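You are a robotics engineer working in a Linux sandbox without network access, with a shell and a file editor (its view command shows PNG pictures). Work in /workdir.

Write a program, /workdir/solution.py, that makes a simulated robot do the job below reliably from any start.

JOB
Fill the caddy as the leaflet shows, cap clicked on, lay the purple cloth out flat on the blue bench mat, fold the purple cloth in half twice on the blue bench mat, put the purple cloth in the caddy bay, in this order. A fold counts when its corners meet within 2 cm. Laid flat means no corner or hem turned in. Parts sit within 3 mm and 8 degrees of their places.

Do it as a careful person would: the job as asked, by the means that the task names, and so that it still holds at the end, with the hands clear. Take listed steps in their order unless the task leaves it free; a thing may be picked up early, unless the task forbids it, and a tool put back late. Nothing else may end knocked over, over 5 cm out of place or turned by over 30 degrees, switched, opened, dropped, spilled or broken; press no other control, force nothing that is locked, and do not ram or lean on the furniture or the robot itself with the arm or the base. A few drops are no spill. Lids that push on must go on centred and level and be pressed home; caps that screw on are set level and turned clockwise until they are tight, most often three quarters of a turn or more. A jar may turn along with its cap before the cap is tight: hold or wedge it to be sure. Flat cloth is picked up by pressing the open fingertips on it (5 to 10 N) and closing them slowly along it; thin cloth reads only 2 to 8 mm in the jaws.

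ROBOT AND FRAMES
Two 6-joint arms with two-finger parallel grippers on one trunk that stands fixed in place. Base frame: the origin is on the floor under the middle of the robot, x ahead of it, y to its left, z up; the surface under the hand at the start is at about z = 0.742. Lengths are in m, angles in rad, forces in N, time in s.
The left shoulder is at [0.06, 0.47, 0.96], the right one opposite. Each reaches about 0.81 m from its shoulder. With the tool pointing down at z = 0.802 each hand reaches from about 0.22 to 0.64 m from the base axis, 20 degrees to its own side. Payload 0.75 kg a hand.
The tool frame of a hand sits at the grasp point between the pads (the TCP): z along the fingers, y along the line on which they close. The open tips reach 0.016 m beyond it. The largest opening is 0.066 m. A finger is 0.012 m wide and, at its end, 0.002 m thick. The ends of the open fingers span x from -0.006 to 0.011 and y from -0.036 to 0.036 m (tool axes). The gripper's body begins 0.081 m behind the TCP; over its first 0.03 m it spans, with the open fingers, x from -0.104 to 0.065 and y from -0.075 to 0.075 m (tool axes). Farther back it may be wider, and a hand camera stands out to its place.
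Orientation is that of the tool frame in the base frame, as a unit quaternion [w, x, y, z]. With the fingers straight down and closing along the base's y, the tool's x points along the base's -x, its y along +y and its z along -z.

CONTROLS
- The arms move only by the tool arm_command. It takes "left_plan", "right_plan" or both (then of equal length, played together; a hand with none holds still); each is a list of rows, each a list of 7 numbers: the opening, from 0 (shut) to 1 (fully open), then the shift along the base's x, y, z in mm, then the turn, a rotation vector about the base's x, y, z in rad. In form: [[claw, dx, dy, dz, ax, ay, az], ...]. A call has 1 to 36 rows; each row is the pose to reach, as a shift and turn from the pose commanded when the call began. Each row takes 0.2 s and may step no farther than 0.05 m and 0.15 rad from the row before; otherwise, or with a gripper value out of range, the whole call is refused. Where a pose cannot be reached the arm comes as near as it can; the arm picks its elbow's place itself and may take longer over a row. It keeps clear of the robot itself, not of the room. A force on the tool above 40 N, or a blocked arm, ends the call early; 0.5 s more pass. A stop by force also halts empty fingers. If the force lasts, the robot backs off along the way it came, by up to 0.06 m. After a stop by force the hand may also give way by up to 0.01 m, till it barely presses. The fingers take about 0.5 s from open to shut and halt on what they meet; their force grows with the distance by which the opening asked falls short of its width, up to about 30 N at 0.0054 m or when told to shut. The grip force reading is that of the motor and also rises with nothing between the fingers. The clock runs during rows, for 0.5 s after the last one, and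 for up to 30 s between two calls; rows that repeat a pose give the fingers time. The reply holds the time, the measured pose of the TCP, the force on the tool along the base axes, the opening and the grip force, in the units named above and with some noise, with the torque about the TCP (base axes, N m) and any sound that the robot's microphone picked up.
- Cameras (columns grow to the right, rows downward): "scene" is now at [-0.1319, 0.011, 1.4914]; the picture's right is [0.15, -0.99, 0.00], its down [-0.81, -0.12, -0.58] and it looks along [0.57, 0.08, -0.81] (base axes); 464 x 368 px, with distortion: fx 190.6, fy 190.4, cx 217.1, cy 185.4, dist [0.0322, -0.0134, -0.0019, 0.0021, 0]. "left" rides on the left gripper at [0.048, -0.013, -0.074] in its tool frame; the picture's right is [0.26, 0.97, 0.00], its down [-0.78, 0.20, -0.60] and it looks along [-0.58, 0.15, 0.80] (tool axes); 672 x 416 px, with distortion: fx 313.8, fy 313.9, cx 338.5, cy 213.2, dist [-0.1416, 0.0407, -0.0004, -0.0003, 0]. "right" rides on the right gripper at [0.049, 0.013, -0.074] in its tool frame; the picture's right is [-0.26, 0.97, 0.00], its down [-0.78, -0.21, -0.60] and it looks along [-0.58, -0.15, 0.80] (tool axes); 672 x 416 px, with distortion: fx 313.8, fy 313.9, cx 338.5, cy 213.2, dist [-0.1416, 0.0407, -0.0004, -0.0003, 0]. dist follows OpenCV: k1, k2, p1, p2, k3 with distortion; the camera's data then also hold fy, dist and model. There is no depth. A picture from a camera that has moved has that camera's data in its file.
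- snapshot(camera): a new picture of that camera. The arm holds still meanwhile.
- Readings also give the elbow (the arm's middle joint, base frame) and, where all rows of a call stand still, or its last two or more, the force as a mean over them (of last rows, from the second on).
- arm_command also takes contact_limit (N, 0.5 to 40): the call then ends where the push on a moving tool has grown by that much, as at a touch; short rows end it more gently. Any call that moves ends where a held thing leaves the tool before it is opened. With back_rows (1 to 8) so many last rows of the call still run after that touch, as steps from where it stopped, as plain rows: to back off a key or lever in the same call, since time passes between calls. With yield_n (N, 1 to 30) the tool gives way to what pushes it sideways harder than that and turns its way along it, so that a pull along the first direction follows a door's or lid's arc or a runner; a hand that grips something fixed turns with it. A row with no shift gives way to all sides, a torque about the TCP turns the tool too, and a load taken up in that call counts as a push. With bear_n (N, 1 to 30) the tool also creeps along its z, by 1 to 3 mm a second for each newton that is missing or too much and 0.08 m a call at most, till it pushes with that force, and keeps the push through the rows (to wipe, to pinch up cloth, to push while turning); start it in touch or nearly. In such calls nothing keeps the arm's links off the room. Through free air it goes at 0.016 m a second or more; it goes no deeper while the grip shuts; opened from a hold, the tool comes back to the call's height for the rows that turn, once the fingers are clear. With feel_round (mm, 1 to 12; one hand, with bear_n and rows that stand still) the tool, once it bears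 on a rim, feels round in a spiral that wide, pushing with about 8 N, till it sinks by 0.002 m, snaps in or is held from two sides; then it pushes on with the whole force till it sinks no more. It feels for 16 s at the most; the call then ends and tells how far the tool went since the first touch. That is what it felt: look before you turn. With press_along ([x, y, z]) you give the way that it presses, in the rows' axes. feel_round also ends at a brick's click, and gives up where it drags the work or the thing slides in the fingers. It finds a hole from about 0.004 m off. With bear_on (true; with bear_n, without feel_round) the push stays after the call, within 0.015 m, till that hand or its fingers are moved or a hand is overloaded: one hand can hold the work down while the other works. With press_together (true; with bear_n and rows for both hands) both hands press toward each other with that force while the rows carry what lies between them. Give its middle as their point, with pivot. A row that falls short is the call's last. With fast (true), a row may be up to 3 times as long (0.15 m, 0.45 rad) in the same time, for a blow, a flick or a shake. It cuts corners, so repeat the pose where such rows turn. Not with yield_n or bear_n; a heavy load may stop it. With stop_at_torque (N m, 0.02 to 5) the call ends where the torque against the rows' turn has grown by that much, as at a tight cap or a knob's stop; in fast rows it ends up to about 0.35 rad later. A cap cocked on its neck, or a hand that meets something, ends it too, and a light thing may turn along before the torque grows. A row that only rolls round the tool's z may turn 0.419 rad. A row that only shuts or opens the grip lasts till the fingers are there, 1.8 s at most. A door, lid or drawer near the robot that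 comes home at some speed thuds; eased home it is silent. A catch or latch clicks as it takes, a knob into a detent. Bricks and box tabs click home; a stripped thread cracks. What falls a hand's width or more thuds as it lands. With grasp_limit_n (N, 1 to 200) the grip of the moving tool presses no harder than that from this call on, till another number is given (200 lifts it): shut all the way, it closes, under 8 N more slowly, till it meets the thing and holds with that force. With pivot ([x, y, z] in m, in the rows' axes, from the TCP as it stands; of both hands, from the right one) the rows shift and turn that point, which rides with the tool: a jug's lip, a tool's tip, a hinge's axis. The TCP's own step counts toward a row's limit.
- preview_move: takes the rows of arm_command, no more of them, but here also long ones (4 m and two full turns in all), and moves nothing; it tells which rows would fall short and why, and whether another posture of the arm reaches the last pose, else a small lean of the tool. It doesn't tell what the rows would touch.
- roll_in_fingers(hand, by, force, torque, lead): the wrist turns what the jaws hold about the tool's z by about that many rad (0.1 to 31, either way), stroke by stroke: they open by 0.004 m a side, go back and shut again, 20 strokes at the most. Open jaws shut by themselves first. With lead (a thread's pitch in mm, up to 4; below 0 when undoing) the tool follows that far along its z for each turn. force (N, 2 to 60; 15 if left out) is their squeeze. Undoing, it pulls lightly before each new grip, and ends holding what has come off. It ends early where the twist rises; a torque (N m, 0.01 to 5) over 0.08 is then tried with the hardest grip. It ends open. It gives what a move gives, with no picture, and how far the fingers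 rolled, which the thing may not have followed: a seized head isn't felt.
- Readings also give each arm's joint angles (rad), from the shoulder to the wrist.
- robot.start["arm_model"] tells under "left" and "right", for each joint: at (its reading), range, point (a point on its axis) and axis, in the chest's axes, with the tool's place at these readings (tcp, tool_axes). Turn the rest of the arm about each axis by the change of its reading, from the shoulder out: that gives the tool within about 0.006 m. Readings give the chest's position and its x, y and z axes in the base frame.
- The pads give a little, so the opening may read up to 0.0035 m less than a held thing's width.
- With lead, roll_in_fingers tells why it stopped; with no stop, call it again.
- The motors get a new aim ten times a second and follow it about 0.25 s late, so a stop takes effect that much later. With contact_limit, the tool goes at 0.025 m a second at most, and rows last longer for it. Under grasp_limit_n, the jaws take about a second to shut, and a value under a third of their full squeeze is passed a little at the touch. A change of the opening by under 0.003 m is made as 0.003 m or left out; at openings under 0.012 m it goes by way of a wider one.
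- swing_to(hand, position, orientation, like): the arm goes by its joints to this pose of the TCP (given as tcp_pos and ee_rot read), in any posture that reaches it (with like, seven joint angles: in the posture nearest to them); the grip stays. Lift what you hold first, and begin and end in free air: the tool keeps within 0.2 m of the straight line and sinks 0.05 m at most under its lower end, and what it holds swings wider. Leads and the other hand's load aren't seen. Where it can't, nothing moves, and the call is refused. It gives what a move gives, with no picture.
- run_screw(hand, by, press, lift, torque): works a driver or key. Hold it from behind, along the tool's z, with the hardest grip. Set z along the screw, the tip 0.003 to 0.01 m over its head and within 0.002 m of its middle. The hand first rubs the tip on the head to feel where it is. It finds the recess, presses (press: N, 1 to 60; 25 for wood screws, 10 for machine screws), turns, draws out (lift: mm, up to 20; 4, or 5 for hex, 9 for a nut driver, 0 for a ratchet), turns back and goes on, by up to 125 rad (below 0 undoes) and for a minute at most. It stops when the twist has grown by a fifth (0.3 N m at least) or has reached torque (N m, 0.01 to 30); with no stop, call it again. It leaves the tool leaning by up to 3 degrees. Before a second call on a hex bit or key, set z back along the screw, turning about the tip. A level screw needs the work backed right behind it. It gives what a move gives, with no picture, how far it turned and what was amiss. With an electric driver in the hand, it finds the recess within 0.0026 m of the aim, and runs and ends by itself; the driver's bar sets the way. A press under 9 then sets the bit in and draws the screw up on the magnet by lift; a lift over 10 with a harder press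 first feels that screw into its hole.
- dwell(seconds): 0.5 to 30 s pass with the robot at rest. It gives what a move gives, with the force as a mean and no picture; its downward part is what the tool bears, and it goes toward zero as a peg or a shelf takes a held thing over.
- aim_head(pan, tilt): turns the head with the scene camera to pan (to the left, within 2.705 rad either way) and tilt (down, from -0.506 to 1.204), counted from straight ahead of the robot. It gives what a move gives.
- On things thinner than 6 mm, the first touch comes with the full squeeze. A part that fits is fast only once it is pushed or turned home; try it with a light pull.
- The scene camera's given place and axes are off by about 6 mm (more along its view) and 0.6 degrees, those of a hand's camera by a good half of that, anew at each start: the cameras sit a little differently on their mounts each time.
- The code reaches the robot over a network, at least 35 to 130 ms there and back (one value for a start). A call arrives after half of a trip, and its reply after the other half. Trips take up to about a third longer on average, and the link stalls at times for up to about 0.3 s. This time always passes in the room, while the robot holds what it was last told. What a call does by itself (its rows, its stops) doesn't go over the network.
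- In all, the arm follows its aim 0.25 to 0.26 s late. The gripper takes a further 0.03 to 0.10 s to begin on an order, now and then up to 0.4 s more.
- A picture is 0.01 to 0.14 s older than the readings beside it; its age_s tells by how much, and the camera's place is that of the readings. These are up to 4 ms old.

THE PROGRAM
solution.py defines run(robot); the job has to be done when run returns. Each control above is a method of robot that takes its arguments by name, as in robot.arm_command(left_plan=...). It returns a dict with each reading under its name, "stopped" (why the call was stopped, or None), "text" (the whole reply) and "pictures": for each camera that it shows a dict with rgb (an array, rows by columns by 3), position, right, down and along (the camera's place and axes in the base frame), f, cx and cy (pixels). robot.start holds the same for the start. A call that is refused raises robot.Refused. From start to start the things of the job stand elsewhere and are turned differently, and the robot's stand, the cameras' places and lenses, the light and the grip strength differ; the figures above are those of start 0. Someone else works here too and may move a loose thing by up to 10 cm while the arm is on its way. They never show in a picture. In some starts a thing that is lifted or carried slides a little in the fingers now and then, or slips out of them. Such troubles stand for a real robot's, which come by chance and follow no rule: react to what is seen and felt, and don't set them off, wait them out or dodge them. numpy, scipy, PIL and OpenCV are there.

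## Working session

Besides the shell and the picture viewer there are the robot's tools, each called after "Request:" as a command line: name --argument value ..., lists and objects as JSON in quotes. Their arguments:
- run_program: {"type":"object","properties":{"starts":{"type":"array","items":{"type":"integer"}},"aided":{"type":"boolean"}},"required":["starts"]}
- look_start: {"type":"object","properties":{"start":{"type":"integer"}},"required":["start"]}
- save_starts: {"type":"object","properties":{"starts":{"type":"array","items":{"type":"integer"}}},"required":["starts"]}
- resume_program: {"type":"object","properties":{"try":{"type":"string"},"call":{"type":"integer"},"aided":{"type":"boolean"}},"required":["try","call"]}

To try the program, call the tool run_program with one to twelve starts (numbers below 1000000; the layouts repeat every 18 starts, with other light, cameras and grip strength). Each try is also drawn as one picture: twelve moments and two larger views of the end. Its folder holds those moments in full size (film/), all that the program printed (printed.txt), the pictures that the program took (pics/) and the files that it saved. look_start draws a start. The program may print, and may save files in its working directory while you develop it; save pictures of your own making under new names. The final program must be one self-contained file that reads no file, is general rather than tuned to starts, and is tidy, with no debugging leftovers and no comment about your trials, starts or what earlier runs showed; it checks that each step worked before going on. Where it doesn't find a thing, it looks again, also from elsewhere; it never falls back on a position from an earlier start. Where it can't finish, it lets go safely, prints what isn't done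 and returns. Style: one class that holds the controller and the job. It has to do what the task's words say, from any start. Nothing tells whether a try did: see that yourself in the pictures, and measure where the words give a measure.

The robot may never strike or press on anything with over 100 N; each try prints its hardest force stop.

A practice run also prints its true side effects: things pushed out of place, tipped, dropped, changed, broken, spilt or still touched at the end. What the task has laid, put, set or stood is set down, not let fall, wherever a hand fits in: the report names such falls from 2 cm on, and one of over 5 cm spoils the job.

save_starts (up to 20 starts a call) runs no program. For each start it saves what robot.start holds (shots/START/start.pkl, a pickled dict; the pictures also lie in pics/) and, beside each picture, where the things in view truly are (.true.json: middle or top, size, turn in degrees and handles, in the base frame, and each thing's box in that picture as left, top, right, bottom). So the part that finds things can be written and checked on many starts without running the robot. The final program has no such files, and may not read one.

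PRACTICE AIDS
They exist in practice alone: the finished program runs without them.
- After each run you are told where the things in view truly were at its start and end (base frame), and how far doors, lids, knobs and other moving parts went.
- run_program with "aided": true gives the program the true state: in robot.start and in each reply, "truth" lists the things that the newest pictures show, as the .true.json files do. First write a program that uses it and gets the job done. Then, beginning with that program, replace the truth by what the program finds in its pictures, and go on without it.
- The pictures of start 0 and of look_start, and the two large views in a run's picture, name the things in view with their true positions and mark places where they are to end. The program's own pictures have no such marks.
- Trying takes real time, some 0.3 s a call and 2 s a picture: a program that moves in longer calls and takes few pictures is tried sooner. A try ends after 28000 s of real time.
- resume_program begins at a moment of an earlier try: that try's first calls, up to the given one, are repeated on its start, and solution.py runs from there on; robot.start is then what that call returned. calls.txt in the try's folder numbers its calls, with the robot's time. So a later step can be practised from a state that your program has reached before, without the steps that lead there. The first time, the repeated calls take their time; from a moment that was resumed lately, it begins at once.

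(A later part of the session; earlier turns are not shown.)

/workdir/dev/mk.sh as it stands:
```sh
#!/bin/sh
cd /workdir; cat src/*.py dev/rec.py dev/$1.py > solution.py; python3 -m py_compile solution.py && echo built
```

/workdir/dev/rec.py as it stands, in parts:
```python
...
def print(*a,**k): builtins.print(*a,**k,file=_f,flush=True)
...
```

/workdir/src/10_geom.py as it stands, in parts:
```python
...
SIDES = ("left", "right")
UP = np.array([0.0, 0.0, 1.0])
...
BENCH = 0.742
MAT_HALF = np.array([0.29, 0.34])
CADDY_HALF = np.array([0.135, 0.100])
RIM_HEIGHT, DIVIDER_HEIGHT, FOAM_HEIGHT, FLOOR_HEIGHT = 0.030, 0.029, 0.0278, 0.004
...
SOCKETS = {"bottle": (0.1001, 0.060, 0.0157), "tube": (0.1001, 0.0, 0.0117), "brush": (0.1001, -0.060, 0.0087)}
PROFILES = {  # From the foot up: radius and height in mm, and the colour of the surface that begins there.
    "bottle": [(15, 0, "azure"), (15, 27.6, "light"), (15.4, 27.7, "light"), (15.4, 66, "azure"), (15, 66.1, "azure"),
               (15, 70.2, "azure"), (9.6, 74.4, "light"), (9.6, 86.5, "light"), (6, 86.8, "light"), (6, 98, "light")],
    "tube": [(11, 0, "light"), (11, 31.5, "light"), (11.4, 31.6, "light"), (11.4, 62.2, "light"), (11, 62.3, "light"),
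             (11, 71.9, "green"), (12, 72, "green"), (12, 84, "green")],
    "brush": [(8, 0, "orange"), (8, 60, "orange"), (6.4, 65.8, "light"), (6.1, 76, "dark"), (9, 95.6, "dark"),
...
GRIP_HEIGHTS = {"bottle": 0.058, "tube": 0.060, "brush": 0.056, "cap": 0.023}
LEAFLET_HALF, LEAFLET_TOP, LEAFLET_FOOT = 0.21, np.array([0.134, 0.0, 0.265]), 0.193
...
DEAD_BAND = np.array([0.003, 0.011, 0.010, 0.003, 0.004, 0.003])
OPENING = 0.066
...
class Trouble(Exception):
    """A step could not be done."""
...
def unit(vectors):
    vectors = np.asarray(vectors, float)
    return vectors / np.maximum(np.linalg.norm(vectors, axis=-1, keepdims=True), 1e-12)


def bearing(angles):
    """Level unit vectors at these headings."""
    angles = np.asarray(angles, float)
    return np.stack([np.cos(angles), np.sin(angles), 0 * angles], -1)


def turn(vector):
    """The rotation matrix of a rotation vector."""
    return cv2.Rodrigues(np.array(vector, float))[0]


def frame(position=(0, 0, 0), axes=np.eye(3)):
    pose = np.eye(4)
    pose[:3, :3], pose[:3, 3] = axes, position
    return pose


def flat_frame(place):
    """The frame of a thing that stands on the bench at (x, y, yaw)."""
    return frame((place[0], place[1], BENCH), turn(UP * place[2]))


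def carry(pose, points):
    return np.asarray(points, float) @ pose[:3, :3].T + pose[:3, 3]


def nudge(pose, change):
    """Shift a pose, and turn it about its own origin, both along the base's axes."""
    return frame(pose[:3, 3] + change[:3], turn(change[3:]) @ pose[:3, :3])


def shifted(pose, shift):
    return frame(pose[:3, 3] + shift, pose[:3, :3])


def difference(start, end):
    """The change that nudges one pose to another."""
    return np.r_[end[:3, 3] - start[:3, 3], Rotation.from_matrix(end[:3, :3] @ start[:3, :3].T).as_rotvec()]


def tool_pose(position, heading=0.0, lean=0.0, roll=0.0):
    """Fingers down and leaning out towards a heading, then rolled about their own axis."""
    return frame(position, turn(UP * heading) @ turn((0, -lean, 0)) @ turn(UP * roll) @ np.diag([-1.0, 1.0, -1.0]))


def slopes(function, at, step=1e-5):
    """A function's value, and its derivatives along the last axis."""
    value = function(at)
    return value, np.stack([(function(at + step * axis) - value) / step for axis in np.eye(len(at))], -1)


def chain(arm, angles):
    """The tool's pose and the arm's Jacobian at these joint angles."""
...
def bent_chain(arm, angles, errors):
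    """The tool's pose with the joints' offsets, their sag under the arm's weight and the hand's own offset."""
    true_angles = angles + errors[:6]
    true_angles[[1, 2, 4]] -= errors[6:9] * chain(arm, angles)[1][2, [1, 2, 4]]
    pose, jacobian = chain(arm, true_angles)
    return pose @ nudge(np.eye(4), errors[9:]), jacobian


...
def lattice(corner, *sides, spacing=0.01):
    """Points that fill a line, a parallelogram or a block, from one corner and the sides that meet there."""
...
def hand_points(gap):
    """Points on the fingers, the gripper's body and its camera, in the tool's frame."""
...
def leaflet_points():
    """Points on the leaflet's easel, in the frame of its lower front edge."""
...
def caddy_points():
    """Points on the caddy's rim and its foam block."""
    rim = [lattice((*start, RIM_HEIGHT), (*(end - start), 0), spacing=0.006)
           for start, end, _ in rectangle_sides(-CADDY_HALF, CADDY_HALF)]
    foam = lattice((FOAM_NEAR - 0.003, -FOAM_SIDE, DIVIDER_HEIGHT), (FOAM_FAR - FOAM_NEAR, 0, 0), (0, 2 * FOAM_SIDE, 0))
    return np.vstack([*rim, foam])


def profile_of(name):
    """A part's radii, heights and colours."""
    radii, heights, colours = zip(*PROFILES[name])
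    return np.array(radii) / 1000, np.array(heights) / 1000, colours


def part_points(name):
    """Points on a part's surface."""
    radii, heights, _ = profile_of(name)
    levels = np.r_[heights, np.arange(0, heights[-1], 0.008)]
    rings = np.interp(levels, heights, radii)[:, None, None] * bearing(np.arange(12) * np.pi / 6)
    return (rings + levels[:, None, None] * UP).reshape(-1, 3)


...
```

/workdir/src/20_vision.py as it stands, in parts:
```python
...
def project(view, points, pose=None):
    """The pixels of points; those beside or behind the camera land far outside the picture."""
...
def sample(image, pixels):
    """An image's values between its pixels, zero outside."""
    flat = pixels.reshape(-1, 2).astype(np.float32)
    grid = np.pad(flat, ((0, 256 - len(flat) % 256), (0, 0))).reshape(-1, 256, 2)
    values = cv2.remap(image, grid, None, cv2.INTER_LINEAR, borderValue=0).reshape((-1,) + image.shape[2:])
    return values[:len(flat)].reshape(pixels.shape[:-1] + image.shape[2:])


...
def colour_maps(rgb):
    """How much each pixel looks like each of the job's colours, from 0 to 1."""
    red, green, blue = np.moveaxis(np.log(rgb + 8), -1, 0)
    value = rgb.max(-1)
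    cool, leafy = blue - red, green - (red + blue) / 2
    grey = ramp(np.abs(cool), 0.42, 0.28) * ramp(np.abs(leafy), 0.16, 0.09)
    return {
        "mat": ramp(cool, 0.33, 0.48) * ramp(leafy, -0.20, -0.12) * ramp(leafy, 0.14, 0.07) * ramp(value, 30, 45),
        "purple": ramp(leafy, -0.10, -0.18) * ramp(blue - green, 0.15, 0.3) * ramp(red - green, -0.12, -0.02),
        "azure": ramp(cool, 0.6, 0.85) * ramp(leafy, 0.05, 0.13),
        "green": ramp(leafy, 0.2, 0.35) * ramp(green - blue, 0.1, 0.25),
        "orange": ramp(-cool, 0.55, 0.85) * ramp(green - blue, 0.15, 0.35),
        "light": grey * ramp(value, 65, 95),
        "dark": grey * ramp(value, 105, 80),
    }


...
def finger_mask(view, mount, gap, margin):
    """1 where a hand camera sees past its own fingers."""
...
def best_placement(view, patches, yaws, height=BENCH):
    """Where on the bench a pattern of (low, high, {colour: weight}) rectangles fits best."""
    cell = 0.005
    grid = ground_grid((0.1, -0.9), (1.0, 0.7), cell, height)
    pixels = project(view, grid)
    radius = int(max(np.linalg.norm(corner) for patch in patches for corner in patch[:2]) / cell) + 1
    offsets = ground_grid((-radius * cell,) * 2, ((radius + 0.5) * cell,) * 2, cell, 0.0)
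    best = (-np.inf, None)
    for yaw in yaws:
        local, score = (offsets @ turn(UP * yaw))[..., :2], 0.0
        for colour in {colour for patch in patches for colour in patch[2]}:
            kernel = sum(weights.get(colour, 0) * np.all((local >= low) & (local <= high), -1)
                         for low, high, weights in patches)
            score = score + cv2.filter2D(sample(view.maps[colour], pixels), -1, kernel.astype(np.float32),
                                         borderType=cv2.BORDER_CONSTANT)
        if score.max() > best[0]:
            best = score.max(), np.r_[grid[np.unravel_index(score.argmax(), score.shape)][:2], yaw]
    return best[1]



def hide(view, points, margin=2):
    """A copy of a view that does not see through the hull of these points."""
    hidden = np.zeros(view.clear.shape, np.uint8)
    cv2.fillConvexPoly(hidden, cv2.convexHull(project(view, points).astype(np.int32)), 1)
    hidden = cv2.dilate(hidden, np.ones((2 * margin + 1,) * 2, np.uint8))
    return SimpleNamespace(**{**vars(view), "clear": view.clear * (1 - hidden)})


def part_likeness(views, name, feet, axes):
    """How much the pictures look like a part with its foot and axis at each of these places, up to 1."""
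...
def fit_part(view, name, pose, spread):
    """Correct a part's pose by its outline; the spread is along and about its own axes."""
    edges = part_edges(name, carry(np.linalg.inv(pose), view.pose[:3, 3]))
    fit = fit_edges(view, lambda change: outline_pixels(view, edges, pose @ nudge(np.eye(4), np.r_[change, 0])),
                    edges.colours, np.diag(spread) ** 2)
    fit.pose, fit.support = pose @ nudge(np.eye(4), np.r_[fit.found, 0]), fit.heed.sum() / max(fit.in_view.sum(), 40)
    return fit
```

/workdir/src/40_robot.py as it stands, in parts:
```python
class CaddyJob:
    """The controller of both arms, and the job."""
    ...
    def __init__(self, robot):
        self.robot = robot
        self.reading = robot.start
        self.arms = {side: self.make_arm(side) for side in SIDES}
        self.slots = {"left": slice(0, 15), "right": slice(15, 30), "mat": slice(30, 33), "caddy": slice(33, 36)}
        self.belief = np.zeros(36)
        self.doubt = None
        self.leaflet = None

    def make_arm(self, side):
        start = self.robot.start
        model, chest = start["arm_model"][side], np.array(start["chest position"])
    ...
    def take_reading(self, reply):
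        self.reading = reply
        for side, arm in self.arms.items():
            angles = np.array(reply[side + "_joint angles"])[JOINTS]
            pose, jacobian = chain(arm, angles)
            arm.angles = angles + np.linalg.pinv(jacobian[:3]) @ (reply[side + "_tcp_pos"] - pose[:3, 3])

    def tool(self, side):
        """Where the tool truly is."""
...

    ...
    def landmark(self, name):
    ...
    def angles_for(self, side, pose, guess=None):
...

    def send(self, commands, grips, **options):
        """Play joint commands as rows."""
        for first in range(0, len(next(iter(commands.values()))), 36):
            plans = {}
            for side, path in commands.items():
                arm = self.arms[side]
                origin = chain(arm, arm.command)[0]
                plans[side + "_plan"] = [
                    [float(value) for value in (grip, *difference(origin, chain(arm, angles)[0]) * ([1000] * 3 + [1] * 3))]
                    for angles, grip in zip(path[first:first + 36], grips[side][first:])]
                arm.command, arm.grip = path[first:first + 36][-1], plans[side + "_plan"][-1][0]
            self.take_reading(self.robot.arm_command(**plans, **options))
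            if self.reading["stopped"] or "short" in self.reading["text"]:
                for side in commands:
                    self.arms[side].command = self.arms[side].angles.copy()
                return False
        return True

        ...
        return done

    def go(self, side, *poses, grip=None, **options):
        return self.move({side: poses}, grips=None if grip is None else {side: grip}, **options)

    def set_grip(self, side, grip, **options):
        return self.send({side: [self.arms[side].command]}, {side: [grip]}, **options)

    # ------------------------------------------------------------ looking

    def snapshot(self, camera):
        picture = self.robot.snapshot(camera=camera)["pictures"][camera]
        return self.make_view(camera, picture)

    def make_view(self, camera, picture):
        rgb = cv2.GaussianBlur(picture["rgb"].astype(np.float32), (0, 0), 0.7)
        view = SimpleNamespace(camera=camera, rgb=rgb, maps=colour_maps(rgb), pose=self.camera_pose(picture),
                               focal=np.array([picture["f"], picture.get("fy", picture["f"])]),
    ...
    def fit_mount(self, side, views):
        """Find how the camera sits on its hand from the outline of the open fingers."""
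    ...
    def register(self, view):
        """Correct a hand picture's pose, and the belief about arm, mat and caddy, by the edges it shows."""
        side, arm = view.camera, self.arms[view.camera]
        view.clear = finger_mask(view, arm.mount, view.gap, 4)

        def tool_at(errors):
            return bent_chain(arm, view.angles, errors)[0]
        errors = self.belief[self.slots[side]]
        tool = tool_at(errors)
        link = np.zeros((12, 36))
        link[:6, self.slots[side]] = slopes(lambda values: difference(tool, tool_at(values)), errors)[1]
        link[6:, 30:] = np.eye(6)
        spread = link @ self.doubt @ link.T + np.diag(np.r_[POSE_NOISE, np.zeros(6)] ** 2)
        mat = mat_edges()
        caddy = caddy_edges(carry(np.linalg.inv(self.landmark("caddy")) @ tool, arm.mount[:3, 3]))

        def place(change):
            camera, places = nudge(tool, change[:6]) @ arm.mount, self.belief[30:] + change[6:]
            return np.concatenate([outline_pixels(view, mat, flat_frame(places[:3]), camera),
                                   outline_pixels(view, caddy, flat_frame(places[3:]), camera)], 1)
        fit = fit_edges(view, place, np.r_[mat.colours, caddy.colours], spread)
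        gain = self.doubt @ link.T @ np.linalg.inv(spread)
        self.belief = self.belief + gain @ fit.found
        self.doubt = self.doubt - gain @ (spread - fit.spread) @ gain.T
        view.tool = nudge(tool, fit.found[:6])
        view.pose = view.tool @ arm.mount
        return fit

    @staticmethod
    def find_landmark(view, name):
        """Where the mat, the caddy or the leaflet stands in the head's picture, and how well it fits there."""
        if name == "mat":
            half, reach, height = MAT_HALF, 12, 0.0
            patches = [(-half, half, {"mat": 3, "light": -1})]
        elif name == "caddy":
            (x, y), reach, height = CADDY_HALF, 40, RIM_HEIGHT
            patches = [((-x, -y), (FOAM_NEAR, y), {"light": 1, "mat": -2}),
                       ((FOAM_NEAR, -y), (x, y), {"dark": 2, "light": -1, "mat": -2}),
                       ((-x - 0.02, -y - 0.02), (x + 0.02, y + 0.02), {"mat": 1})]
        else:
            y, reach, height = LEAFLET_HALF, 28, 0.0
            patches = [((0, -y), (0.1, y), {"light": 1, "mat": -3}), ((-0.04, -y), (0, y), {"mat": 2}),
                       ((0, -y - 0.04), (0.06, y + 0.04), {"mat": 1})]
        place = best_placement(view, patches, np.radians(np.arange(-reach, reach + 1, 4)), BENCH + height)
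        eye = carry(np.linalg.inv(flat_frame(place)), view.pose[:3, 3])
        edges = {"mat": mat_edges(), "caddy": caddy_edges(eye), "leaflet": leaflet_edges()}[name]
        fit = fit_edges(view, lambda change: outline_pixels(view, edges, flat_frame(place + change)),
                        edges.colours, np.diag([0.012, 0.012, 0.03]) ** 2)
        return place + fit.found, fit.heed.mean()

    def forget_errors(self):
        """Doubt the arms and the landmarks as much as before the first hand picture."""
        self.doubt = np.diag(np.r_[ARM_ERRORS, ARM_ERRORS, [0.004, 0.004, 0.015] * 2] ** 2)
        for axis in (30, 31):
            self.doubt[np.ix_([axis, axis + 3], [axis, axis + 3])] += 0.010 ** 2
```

View /workdir/pics/a.png

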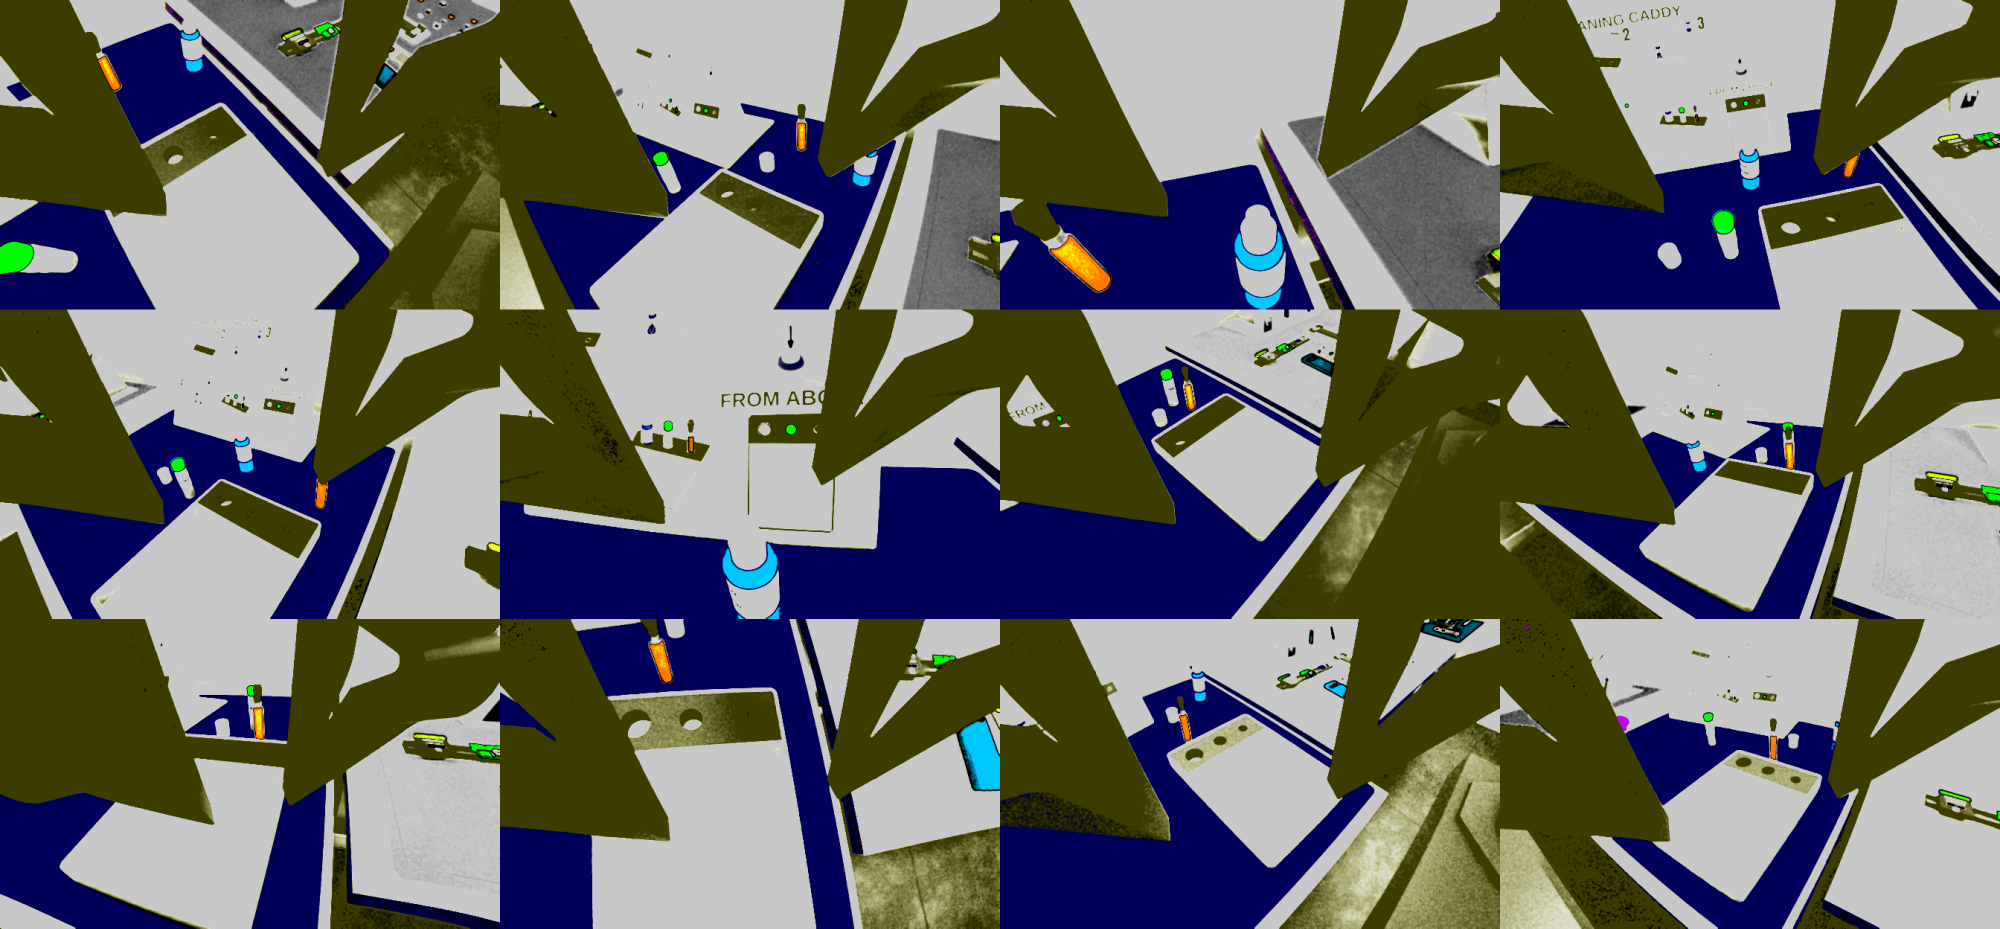

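```bash
cd /workdir; python3 - <<'E'
p='src/20_vision.py'; s=open(p).read()
s=s.replace('''    value = rgb.max(-1)
    cool, leafy = blue - red, green - (red + blue) / 2
''','''    value = rgb.max(-1)
    cool, leafy = blue - red, green - (red + blue) / 2
    on_mat = (cool > 0.48) & (np.abs(leafy + 0.025) < 0.095) & (value > 45)
    if on_mat.mean() > 0.01:
        value = value * 118 / np.median(value[on_mat])
''')
s=s.replace("sample(view.maps[colour], pixels), -1, kernel.astype(np.float32),\n                                         borderType","sample(view.maps[colour] * view.clear, pixels), -1,\n                                         kernel.astype(np.float32), borderType")
open(p,'w').write(s)
p='src/40_robot.py'; s=open(p).read()
a=s.index('    def send('); b=s.index('    def go(')
s=s[:a]+'''    def send(self, commands, grips=None, **options):
        """Play joint commands as rows; False if the arm stopped or fell short."""
        rows = {side: np.array([self.arms[side].command, *path]) for side, path in commands.items()}
        strides = np.max([[np.linalg.norm(difference(*(chain(self.arms[side], end)[0] for end in ends)).reshape(2, 3),
                                          axis=1) / (0.046, 0.135) for ends in zip(path, path[1:])]
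                          for side, path in rows.items()], (0, 2))
        times = np.concatenate([np.linspace(row, row + 1, int(stride) + 2)[1:] for row, stride in enumerate(strides)])
        for first in range(0, len(times), 36):
            plans = {}
            for side, path in rows.items():
                arm, plan = self.arms[side], plans.setdefault(side + "_plan", [])
                origin = chain(arm, arm.command)[0]
                openings = np.broadcast_to((grips or {}).get(side, arm.grip), len(strides))
                for time in times[first:first + 36]:
                    arm.command = np.array([np.interp(time, range(len(path)), joint) for joint in path.T])
                    arm.grip = float(openings[int(np.ceil(time)) - 1])
                    change = difference(origin, chain(arm, arm.command)[0])
                    plan.append([arm.grip, *(change[:3] * 1000).tolist(), *change[3:].tolist()])
            self.take_reading(self.robot.arm_command(**plans, **options))
            if self.reading["stopped"] or "short" in self.reading["text"]:
                for side in commands:
                    self.arms[side].command = self.arms[side].angles.copy()
                return False
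        return True

    def move(self, paths, step=0.04, grips=None, free=True, **options):
        """Take the tools through true poses, leading each joint by its friction's dead band."""
        paths = {side: [self.tool(side), *path] for side, path in paths.items()}
        changes = {side: np.array([difference(*ends) for ends in zip(path, path[1:])]) for side, path in paths.items()}
        lengths = np.max([np.linalg.norm(change.reshape(-1, 2, 3), axis=2) / (step, 0.12)
                          for change in changes.values()], (0, 2))
        times = np.concatenate([np.linspace(leg, leg + 1, int(length) + 2)[1:] for leg, length in enumerate(lengths)])
        last = times[-1] - (times[-2] if len(times) > 1 else 0.0)
        times = np.r_[times[:-1], times[-1] - last * np.array([0.4, 0.12, 0.0])]
        commands, leads = {}, {}
        for side, path in paths.items():
            arm, commands[side] = self.arms[side], []
            angles = anchor = arm.angles
            lead = np.clip(arm.command - angles, -DEAD_BAND, DEAD_BAND)
            for time in times:
                leg = int(np.ceil(time)) - 1
                angles = self.angles_for(side, nudge(path[leg], changes[side][leg] * (time - leg)), angles)[0]
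                moved = np.abs(angles - anchor) > 0.001
                lead, anchor = np.where(moved, np.sign(angles - anchor) * DEAD_BAND, lead), np.where(moved, angles, anchor)
                commands[side].append(angles + lead)
            leads[side] = lead
        done = self.send(commands, grips, **options)
        for side in paths if done and free else ():
            self.arms[side].command = self.arms[side].angles + leads[side]
        return done

'''+s[b:]
s=s.replace("{side: [grip]}","{side: grip}")
s=s.replace('''        self.leaflet = None
''','''        self.leaflet = None
        self.parts = {}
        self.held = None
''')
s=s.replace('''    # ------------------------------------------------------------ looking
''','''    def trim(self, side, point, goal):
        """Bring a point that rides with the tool over a goal, by the waist and the wrist, whose friction is least."""
        arm, joints = self.arms[side], [0, 4]
        for _ in range(5):
            spot, rates = slopes(lambda angles: carry(bent_chain(arm, angles, self.belief[self.slots[side]])[0], point),
                                 arm.angles)
            if np.linalg.norm((goal - spot)[:2]) < 0.0004:
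                break
            change = np.linalg.solve(rates[:2, joints], (goal - spot)[:2])
            command, before = arm.command.copy(), arm.angles
            slack = (command - before)[joints] * np.sign(change)
            command[joints] += change + np.sign(change) * np.maximum(0.6 * DEAD_BAND[joints] - slack, 0) * (np.abs(change) > 0.0007)
            self.send({side: [command]})
            moved = np.abs(arm.angles - before) > 0.0006
            arm.command = np.where(moved, arm.angles + np.sign(arm.angles - before) * DEAD_BAND, arm.command)
            print('      trim',((goal-spot)[:2]*1000).round(1),(change*1000).round(1),((arm.angles-before)*1000).round(1))

    def obstacles(self, *skipped):
        """The things on the bench, as a tree of points."""
        points = [carry(self.leaflet, leaflet_points())]
        points += [] if "caddy" in skipped else [carry(self.landmark("caddy"), caddy_points())]
        points += [carry(pose, part_points(name)) for name, pose in self.parts.items() if name not in skipped]
        return cKDTree(np.vstack(points))

    @staticmethod
    def clearance(obstacles, points, poses, spacing=0.012):
        """How near points that ride with the tool come to the obstacles on the way through these poses."""
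        way = [poses[0]]
        for start, end in zip(poses, poses[1:]):
            change = difference(start, end)
            count = int((np.linalg.norm(change[:3]) + 0.15 * np.linalg.norm(change[3:])) / spacing) + 1
            way += [nudge(start, change * (index + 1) / count) for index in range(count)]
        placed = np.vstack([carry(pose, points) for pose in way])
        return min(obstacles.query(placed, distance_upper_bound=0.03)[0].min(), placed[:, 2].min() - BENCH + 0.012, 0.03)

    def reaches(self, side, *poses):
        """Whether the arm gets to these poses without being stretched straight."""
        angles = self.arms[side].home * (0, 1, 1, 0, 0.5, 0) + np.r_[self.heading(side, poses[0][:3, 3]), np.zeros(5)]
        for pose in poses:
            angles, miss = self.angles_for(side, pose, angles)
            if miss > 0.001 or angles[2] < 0.65 or angles[4] < 0.25:
                return False
        return True

    def heading(self, side, point):
        """The direction in which an arm points when it reaches for a point."""
        return np.arctan2(*(np.asarray(point) - self.arms[side].points[0])[1::-1])

    def travel(self, side, goal, grip=None):
        """Go to a pose by the shortest of several ways that keeps the hand and its load clear of the things."""
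        start, obstacles = self.tool(side), self.obstacles(*self.held[:1] if self.held else ())
        points = hand_points(max(self.gap(side), (grip or 0) * OPENING))
        if self.held:
            points = np.vstack([points, carry(self.held[1], part_points(self.held[0]))])
        wanted = min(0.025, *(self.clearance(obstacles, points, [end]) - 0.002 for end in (start, goal)))
        best = (-np.inf, None)
        for height, retreat in ((0, 0), (0.88, 0), (0.94, 0), (0.94, 0.06), (1.0, 0.06), (1.0, 0.14), (1.1, 0.14)):
            way = [shifted(end, UP * max(height - end[2, 3], 0) - retreat * bearing(self.heading(side, end[:3, 3])))
                   for end in (start, goal) if height] + [goal]
            room = self.clearance(obstacles, points, [start, *way], 0.02)
            if room > best[0] and (not height or self.reaches(side, *way[:2])):
                best = room, way
            if best[0] >= wanted:
                break
        print('    travel',len(best[1]),round(best[0],3),round(wanted,3))
        self.go(side, *best[1], grip=grip)

    def park(self, *sides):
        self.move({side: [tool_pose((0.3, 0.5 if side == "left" else -0.55, 1.05))] for side in sides})

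    # ------------------------------------------------------------ looking
''')
s=s.replace('''        view.clear = finger_mask(view, arm.mount, view.gap, 4)

''','''        view.clear = view.past_fingers = finger_mask(view, arm.mount, view.gap, 4)
        view.pose = bent_chain(arm, view.angles, self.belief[self.slots[side]])[0] @ arm.mount
        if self.held:
            view.clear = hide(view, carry(self.tool(side) @ self.held[1], part_points(self.held[0])), 8).clear

''')
s=s.replace('''        view.pose = view.tool @ arm.mount
        return fit
''','''        view.pose, view.clear = view.tool @ arm.mount, view.past_fingers
        return fit

    def look(self, side):
        view = self.snapshot(side)
        fit = self.register(view)
        print('    look',(fit.found*1000).round(1),int(fit.heed.sum()),fit.in_view.sum())
        return view
''')
s=s.replace('''            self.doubt[np.ix_([axis, axis + 3], [axis, axis + 3])] += 0.010 ** 2
''','''            self.doubt[np.ix_([axis, axis + 3], [axis, axis + 3])] += 0.010 ** 2
        self.doubt[30, 30] += 0.008 ** 2

    def survey(self):
        """Find the bench's things and learn how the right arm truly stands."""
        self.park(*SIDES)
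        scene = self.snapshot("scene")
        caddy, leaflet = self.find_landmark(scene, "caddy")[0], self.find_landmark(scene, "leaflet")[0]
        self.leaflet = flat_frame(leaflet)
        bare = hide(hide(scene, carry(self.leaflet, leaflet_points())), carry(flat_frame(caddy), caddy_points()))
        self.belief[30:] = np.r_[self.find_landmark(bare, "mat")[0], caddy]
        views = []
        for pose in self.lookouts():
            self.travel("right", pose)
            views.append(self.snapshot("right"))
        self.fit_mount("right", views)
        for _ in range(2):
            self.forget_errors()
            for view in views:
                self.register(view)
        self.leaflet = self.landmark("caddy") @ np.linalg.inv(flat_frame(caddy)) @ self.leaflet
        self.find_parts(views, PROFILES)

    def lookouts(self):
        """Poses from which the right hand sees the caddy and the mat around it."""
        x, y = self.belief[33:35]
        return [tool_pose((x + ahead, y + aside, height), heading, lean) for ahead, aside, height, heading, lean in
                ((-0.02, -0.10, 1.0, 0.7, 0.05), (0.06, -0.07, 1.0, 0.0, 0.45), (0.0, 0.03, 0.96, -0.4, -0.1),
                 (0.03, 0.13, 1.0, 0.2, 0.4), (0.0, 0.18, 1.0, 0.6, 0.05))]
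''')
s=s.replace('''            if height or''','''            if height or''')
open(p,'w').write(s)
E
cat > src/50_parts.py <<'E'

    # ------------------------------------------------------------ the caddy's parts

    def free_feet(self):
        """The places on the mat where a part can be."""
        feet = carry(self.landmark("mat"), lattice((*-MAT_HALF, 0), (2 * MAT_HALF[0], 0, 0), (0, 2 * MAT_HALF[1], 0), spacing=0.003))
        on_caddy = np.abs(carry(np.linalg.inv(self.landmark("caddy")), feet)[:, :2]) < CADDY_HALF + 0.005
        on_leaflet = np.abs(carry(np.linalg.inv(self.leaflet), feet)[:, :2] - (LEAFLET_FOOT / 2, 0)) < (LEAFLET_FOOT / 2, LEAFLET_HALF)
        return feet[~on_caddy.all(1) & ~on_leaflet.all(1)]

    def find_parts(self, views, names):
        """Note where the pictures show these parts; returns the names of those found."""
        feet, found = self.free_feet(), []
        for name in [name for name in self.parts if name not in names] + [name for name in PROFILES if name in names]:
            if name in names:
                _, heights, colours = profile_of(name)
                key = next((colour for colour in colours if colour != "light"), "light")
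                hints = sum(sample(view.maps[key] * view.clear, project(view, feet + UP * share * heights[-1]))
                            for view in views for share in (0.05, 0.3, 0.6, 0.9))
                likely = feet[hints > 0.5]
                scores = part_likeness(views, name, likely, np.tile(UP, (len(likely), 1)))
                print('    find',name,scores.max(initial=0).round(2),likely[scores.argmax()] if len(likely) else None)
                if scores.max(initial=0) < 0.55:
                    continue
                self.parts[name] = frame(likely[scores.argmax()])
                found.append(name)
            views = [hide(view, carry(self.parts[name], part_points(name))) for view in views]
        return found

    def seat(self, name):
        """Where a part belongs."""
        if name == "cap":
            return self.parts["bottle"] @ frame(UP * CAP_SEAT)
        return self.landmark("caddy") @ frame((*SOCKETS[name][:2], FLOOR_HEIGHT))

    def plan_grasp(self, name):
        """The handiest grasp of a standing part that leaves the hand room, and the opening for it."""
        radii, heights, _ = profile_of(name)
        gap = 2 * np.interp(GRIP_HEIGHTS[name], heights, radii) + 0.026
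        obstacles, points, point = self.obstacles(name), hand_points(gap), carry(self.parts[name], UP * GRIP_HEIGHTS[name])
        options = [(abs(lean - 0.15) + 0.5 * abs(swing), swing, lean)
                   for swing in np.arange(-1.5, 1.6, 0.25) for lean in np.arange(0.0, 1.0, 0.15)]
        best = (0.003, None)
        for _, swing, lean in sorted(options):
            grasp = tool_pose(point, self.heading("right", point) + swing, lean)
            way = [grasp @ frame(-UP * STAND_OFF), grasp, shifted(grasp, UP * 0.045)]
            room = self.clearance(obstacles, points, way)
            if room > best[0] and self.reaches("right", *way):
                best = room + 0.001, grasp
                if room > 0.011:
                    break
        if best[1] is None:
            raise Trouble(f"no room to grasp the {name}")
        print('    grasp',name,round(best[0],3),round(swing,2),round(lean,2))
        return best[1], gap / OPENING

    def sight(self, name, view):
        """Correct a standing part's place by a near picture; False if it is not where it was."""
        fit = fit_part(view, name, self.parts[name], (0.005, 0.005, 0.001, 0.004, 0.004))
        likeness = part_likeness([view], name, fit.pose[None, :3, 3], fit.pose[None, :3, 2])[0]
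        print('    sight',name,(fit.found*1000).round(1),round(fit.support,2),round(likeness,2))
        if fit.support < 0.3 or likeness < 0.4:
            return False
        self.parts[name] = frame((self.tool(view.camera) @ np.linalg.inv(view.tool) @ fit.pose)[:3, 3])
        return True

    def search(self, name):
        """Look over the mat again for a part."""
        views = []
        self.parts.pop(name, None)
        for pose in self.lookouts():
            self.travel("right", pose, grip=1.0)
            views.append(self.look("right"))
        self.find_parts(views, [part for part in PROFILES if part not in self.seated])
        if name not in self.parts:
            raise Trouble(f"the {name} is not to be seen")

    def pick(self, name):
        """Take a standing part and lift it off the mat."""
        for _ in range(6):
            if name not in self.parts:
                self.search(name)
            grasp, opening = self.plan_grasp(name)
            planned = self.parts[name][:3, 3]
            self.travel("right", grasp @ frame(-UP * STAND_OFF), grip=opening)
            view = self.look("right")
            if not self.sight(name, view):
                if not self.find_parts([view], [name]):
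                    self.search(name)
                continue
            shift = self.parts[name][:3, 3] - planned
            if np.linalg.norm(shift) > 0.012:
                continue
            grasp = shifted(grasp, shift)
            self.go("right", grasp @ frame(-UP * STAND_OFF * 0.7), grasp, step=0.015)
            if self.sight(name, self.look("right")):
                self.trim("right", np.zeros(3), self.parts[name][:3, 3])
                self.set_grip("right", 0.0)
                if self.gap("right") > opening * OPENING - 0.032:
                    self.held = name, np.linalg.inv(self.tool("right")) @ self.parts[name]
                    self.go("right", shifted(self.tool("right"), UP * 0.045), step=0.015)
                    return
                self.set_grip("right", opening)
            self.go("right", self.tool("right") @ frame(-UP * STAND_OFF), step=0.02)
        raise Trouble(f"could not take the {name}")

    def sight_held(self, view):
        """Correct how the held part sits in the fingers."""
        name, in_hand = self.held
        across = carry(frame(axes=in_hand[:3, :3].T), (0, 1, 0))
        in_hand = in_hand @ frame(axes=turn(UP * np.arctan2(-across[0], across[1]))) @ frame(UP * 0)
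        fit = fit_part(view, name, view.tool @ in_hand, (0.003, 0.001, 0.003, 0.015, 0.04))
        print('    held',name,(fit.found*1000).round(1),round(fit.support,2),fit.in_view.sum())
        self.held = name, np.linalg.inv(view.tool) @ fit.pose

    def pose_to_hold(self, foot, heading):
        """The tool's pose, at a heading, that holds the part upright with its foot at a point."""
        in_hand = self.held[1]
        up = in_hand[:3, 2]
        across = unit(np.array([0, 1, 0]) - up[1] * up)
        return frame(foot, turn(UP * heading)) @ np.linalg.inv(frame(in_hand[:3, 3], np.c_[np.cross(across, up), across, up]))

    def plan_fitting(self, name, seat, lift):
        """The heading at which the hand has most room to put the held part on its seat."""
        obstacles, points = self.obstacles(name, "bottle" if name == "cap" else name), hand_points(self.gap("right") + 0.012)
        natural, best = self.heading("right", seat), (-np.inf, None)
        for swing in sorted(np.arange(-1.5, 1.6, 0.25), key=abs):
            way = [self.pose_to_hold(seat + UP * height, natural + swing) for height in (lift + 0.02, 0)]
            room = self.clearance(obstacles, points, way)
            if room > best[0] and self.reaches("right", *way):
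                best = room + 0.001, natural + swing
                if room > 0.011:
                    break
        if best[1] is None:
            raise Trouble(f"the place of the {name} is out of reach")
        print('    fitting',name,round(best[0],3),round(swing,2))
        return best[1]

    def foot(self):
        """Where the held part's foot is."""
        return (self.tool("right") @ self.held[1])[:3, 3]

    def aim(self, name):
        """Look at the held part and its seat; returns the seat's point as the arm's readings place it."""
        view = self.look("right")
        self.sight_held(view)
        if name == "cap":
            self.sight("bottle", hide(view, carry(view.tool @ self.held[1], part_points("cap")), 4))
            return self.seat(name)[:3, 3]
        return (self.tool("right") @ np.linalg.inv(view.tool) @ self.seat(name))[:3, 3]

    def fit_in(self, name):
        """Put the held part into its socket, or the cap onto the bottle."""
        seat = self.seat(name)[:3, 3]
        mouth = 0.0125 if name == "cap" else FOAM_HEIGHT - FLOOR_HEIGHT
        heading = self.plan_fitting(name, seat, mouth)
        self.travel("right", self.pose_to_hold(seat + UP * (mouth + 0.035), heading))
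        for height in (0.016, 0.004):
            seat = self.aim(name)
            self.go("right", self.pose_to_hold(seat + UP * (mouth + height), heading), step=0.008)
            print('    off',((self.foot()-seat-UP*mouth)*1000).round(1))
        seat = self.aim(name)
        self.trim("right", self.held[1][:3, 3], seat)
        print('    trimmed',((self.foot()-seat-UP*mouth)*1000).round(1))
        self.go("right", shifted(self.tool("right"), (seat + UP * (mouth - 0.008) - self.foot()) * UP), step=0.004, free=False)
        print('    entered',((self.foot()-seat-UP*mouth)*1000).round(1))
        if self.foot()[2] > seat[2] + mouth - 0.003:
            self.send({"right": [self.arms["right"].command] * 2}, bear_n=8, feel_round=4, press_along=[0, 0, -1])
            print('    felt',((self.foot()-seat-UP*mouth)*1000).round(1))
        self.go("right", shifted(self.tool("right"), seat - UP * 0.004 - self.foot()), step=0.008, free=False)
        print('    down',((self.foot()-seat)*1000).round(1))
        if name == "cap":
            self.send({"right": [self.arms["right"].command] * 10}, bear_n=20, press_along=[0, 0, -1])
            print('    pressed',((self.foot()-seat)*1000).round(1))
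            self.go("right", self.tool("right"), free=False)
        self.aim(name)
        self.parts[name], self.held = frame(self.foot()), None
        self.seated.append(name)
        self.set_grip("right", (self.gap("right") + 0.014) / OPENING)
        self.go("right", shifted(self.tool("right"), UP * 0.07), step=0.02)
        self.sight(name, self.look("right"))
E
sed -i 's/^LEAFLET_HALF, /CAP_SEAT, STAND_OFF = 0.073, 0.075\nLEAFLET_HALF, /' src/10_geom.py
sed -i 's/^        self.parts = {}/        self.parts, self.seated = {}, []/' src/40_robot.py
cat > dev/e5.py <<'E'
def main(r):
    job=CaddyJob(r); r.job=job
    job.survey(); print((job.belief*1000).round(1))
    for n in ('bottle','cap','tube','brush'):
        print(n); job.pick(n); job.fit_in(n)
    job.travel('right',job.lookouts()[0]); job.look('right')
E
dev/mk.sh e5
```

```text
built
```

Request:
run_program --starts '[14,0,16]' --aided true

```text
start 14: the program ran to its end; ended at 177 s after 122 calls; force stops 0; side effects: none; picture: runs/007_start14/film.png
truly, at the start (base frame, m): screen cleaner bottle middle [0.588, -0.456, 0.791], turned 55.0 degrees; swab tube middle [0.4, -0.165, 0.784], turned -137.0 degrees; dust brush middle [0.623, -0.32, 0.793], turned -86.0 degrees; spray cap middle [0.539, -0.289, 0.756], turned -70.0 degrees; purple cloth middle [0.372, 0.242, 0.755], its own corners [[0.412, 0.306, 0.75], [0.341, 0.272, 0.741], [0.276, 0.137, 0.743], [0.492, 0.246, 0.741]], 32% lying open; blue bench mat top [0.455, -0.15, 0.742], turned -90.0 degrees; caddy bay top [0.301, -0.335, 0.746], turned -90.0 degrees; cleaning caddy middle [0.335, -0.335, 0.757], turned -90.0 degrees; leaflet middle [0.581, -0.005, 0.875], turned -87.0 degrees
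truly, at the end (base frame, m): screen cleaner bottle middle [0.45, -0.257, 0.795], turned 81.0 degrees; swab tube middle [0.565, -0.247, 0.753], turned -124.0 degrees; dust brush middle [0.704, -0.511, 0.75], turned 135.0 degrees; spray cap middle [0.45, -0.257, 0.834], turned -106.0 degrees; purple cloth middle [0.372, 0.242, 0.755], its own corners [[0.412, 0.306, 0.75], [0.341, 0.272, 0.741], [0.276, 0.137, 0.743], [0.492, 0.246, 0.741]], 32% lying open; blue bench mat top [0.455, -0.15, 0.742], turned -90.0 degrees; caddy bay top [0.315, -0.318, 0.746], turned -90.0 degrees; cleaning caddy middle [0.349, -0.318, 0.757], turned -90.0 degrees; red scrap tray middle [0.38, 0.57, 0.754], turned -90.0 degrees; slim battery middle [0.53, -0.665, 0.756], turned -90.0 degrees; grey bumper middle [0.314, 0.795, 0.771], turned -90.0 degrees; back cover middle [0.385, -0.755, 0.748], turned -95.0 degrees; phone bezel middle [0.38, 0.795, 0.77], turned -90.0 degrees; cracked display middle [0.38, 0.795, 0.768], turned -90.0 degrees; rugged phone body middle [0.38, 0.795, 0.763], turned -90.0 degrees; orange bumper middle [0.446, 0.795, 0.771], turned -90.0 degrees

start 0: the program ran to its end; ended at 163 s after 118 calls; force stops 0; side effects: none; picture: runs/007_start0/film.png
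truly, at the start (base frame, m): screen cleaner bottle middle [0.642, -0.187, 0.791], turned -162.0 degrees; swab tube middle [0.524, -0.137, 0.784], turned 7.0 degrees; dust brush middle [0.622, -0.36, 0.793], turned -84.0 degrees; spray cap middle [0.526, -0.056, 0.756], turned 154.0 degrees; purple cloth middle [0.463, 0.302, 0.757], its own corners [[0.501, 0.352, 0.741], [0.418, 0.321, 0.741], [0.394, 0.194, 0.751], [0.58, 0.312, 0.741]], 27% lying open; blue bench mat top [0.555, -0.1, 0.742], turned -90.0 degrees; caddy bay top [0.401, -0.285, 0.746], turned -90.0 degrees; cleaning caddy middle [0.435, -0.285, 0.757], turned -90.0 degrees
truly, at the end (base frame, m): screen cleaner bottle middle [0.541, -0.219, 0.795], turned -162.0 degrees; swab tube middle [0.647, -0.33, 0.753], turned -60.0 degrees; dust brush middle [0.602, -0.353, 0.751], turned -153.0 degrees; spray cap middle [0.541, -0.219, 0.834], turned -161.0 degrees; purple cloth middle [0.463, 0.302, 0.757], its own corners [[0.501, 0.352, 0.741], [0.418, 0.321, 0.741], [0.394, 0.194, 0.751], [0.58, 0.312, 0.741]], 27% lying open; blue bench mat top [0.555, -0.1, 0.742], turned -90.0 degrees; caddy bay top [0.405, -0.275, 0.746], turned -92.0 degrees; cleaning caddy middle [0.439, -0.276, 0.757], turned -92.0 degrees; red scrap tray middle [0.48, 0.62, 0.754], turned -90.0 degrees; slim battery middle [0.63, -0.615, 0.756], turned -90.0 degrees; back cover middle [0.485, -0.705, 0.748], turned -95.0 degrees

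start 16: the program ran to its end; ended at 62 s after 41 calls; force stops 0; side effects: none; picture: runs/007_start16/film.png
truly, at the start (base frame, m): screen cleaner bottle middle [0.549, -0.109, 0.791], turned -117.0 degrees; swab tube middle [0.661, -0.3, 0.784], turned -77.0 degrees; dust brush middle [0.616, -0.318, 0.793], turned -96.0 degrees; spray cap middle [0.627, -0.242, 0.756], turned -105.0 degrees; purple cloth middle [0.49, 0.391, 0.756], its own corners [[0.51, 0.469, 0.746], [0.453, 0.399, 0.741], [0.454, 0.267, 0.747], [0.608, 0.421, 0.741]], 28% lying open; blue bench mat top [0.555, -0.1, 0.742], turned -90.0 degrees; caddy bay top [0.401, -0.285, 0.746], turned -90.0 degrees; back cover middle [0.485, -0.705, 0.748], turned -95.0 degrees; phone frame middle [0.485, -0.805, 0.745], turned -86.0 degrees; main board middle [0.63, -0.705, 0.756], turned -90.0 degrees; leaflet middle [0.744, 0.037, 0.875], turned -103.0 degrees; charging board middle [0.63, -0.795, 0.756], turned -90.0 degrees; board rest middle [0.63, -0.705, 0.747], turned -90.0 degrees; slim battery middle [0.63, -0.615, 0.756], turned -90.0 degrees
truly, at the end (base frame, m): screen cleaner bottle middle [0.535, -0.233, 0.795], turned -126.0 degrees; swab tube middle [0.661, -0.3, 0.784], turned -77.0 degrees; dust brush middle [0.616, -0.318, 0.793], turned -96.0 degrees; spray cap middle [0.627, -0.242, 0.756], turned -105.0 degrees; purple cloth middle [0.49, 0.391, 0.756], its own corners [[0.51, 0.469, 0.746], [0.453, 0.399, 0.741], [0.454, 0.267, 0.747], [0.608, 0.421, 0.741]], 28% lying open; blue bench mat top [0.555, -0.1, 0.742], turned -90.0 degrees; caddy bay top [0.399, -0.289, 0.746], turned -91.0 degrees; cleaning caddy middle [0.433, -0.29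, 0.757], turned -91.0 degrees; leaflet middle [0.744, 0.037, 0.875], turned -103.0 degrees; red scrap tray middle [0.48, 0.62, 0.754], turned -90.0 degrees; slim battery middle [0.63, -0.615, 0.756], turned -90.0 degrees
Traceback (most recent call last):
  File "solution.py", line 976, in run
    try: main(r)
         ~~~~^^^
  File "solution.py", line 984, in main
    print(n); job.pick(n); job.fit_in(n)
              ~~~~~~~~^^^
  File "solution.py", line 847, in pick
    grasp, opening = self.plan_grasp(name)
                     ~~~~~~~~~~~~~~~^^^^^^
  File "solution.py", line 817, in plan_grasp
    raise Trouble(f"no room to grasp the {name}")
<run_path>.Trouble: no room to grasp the cap
```

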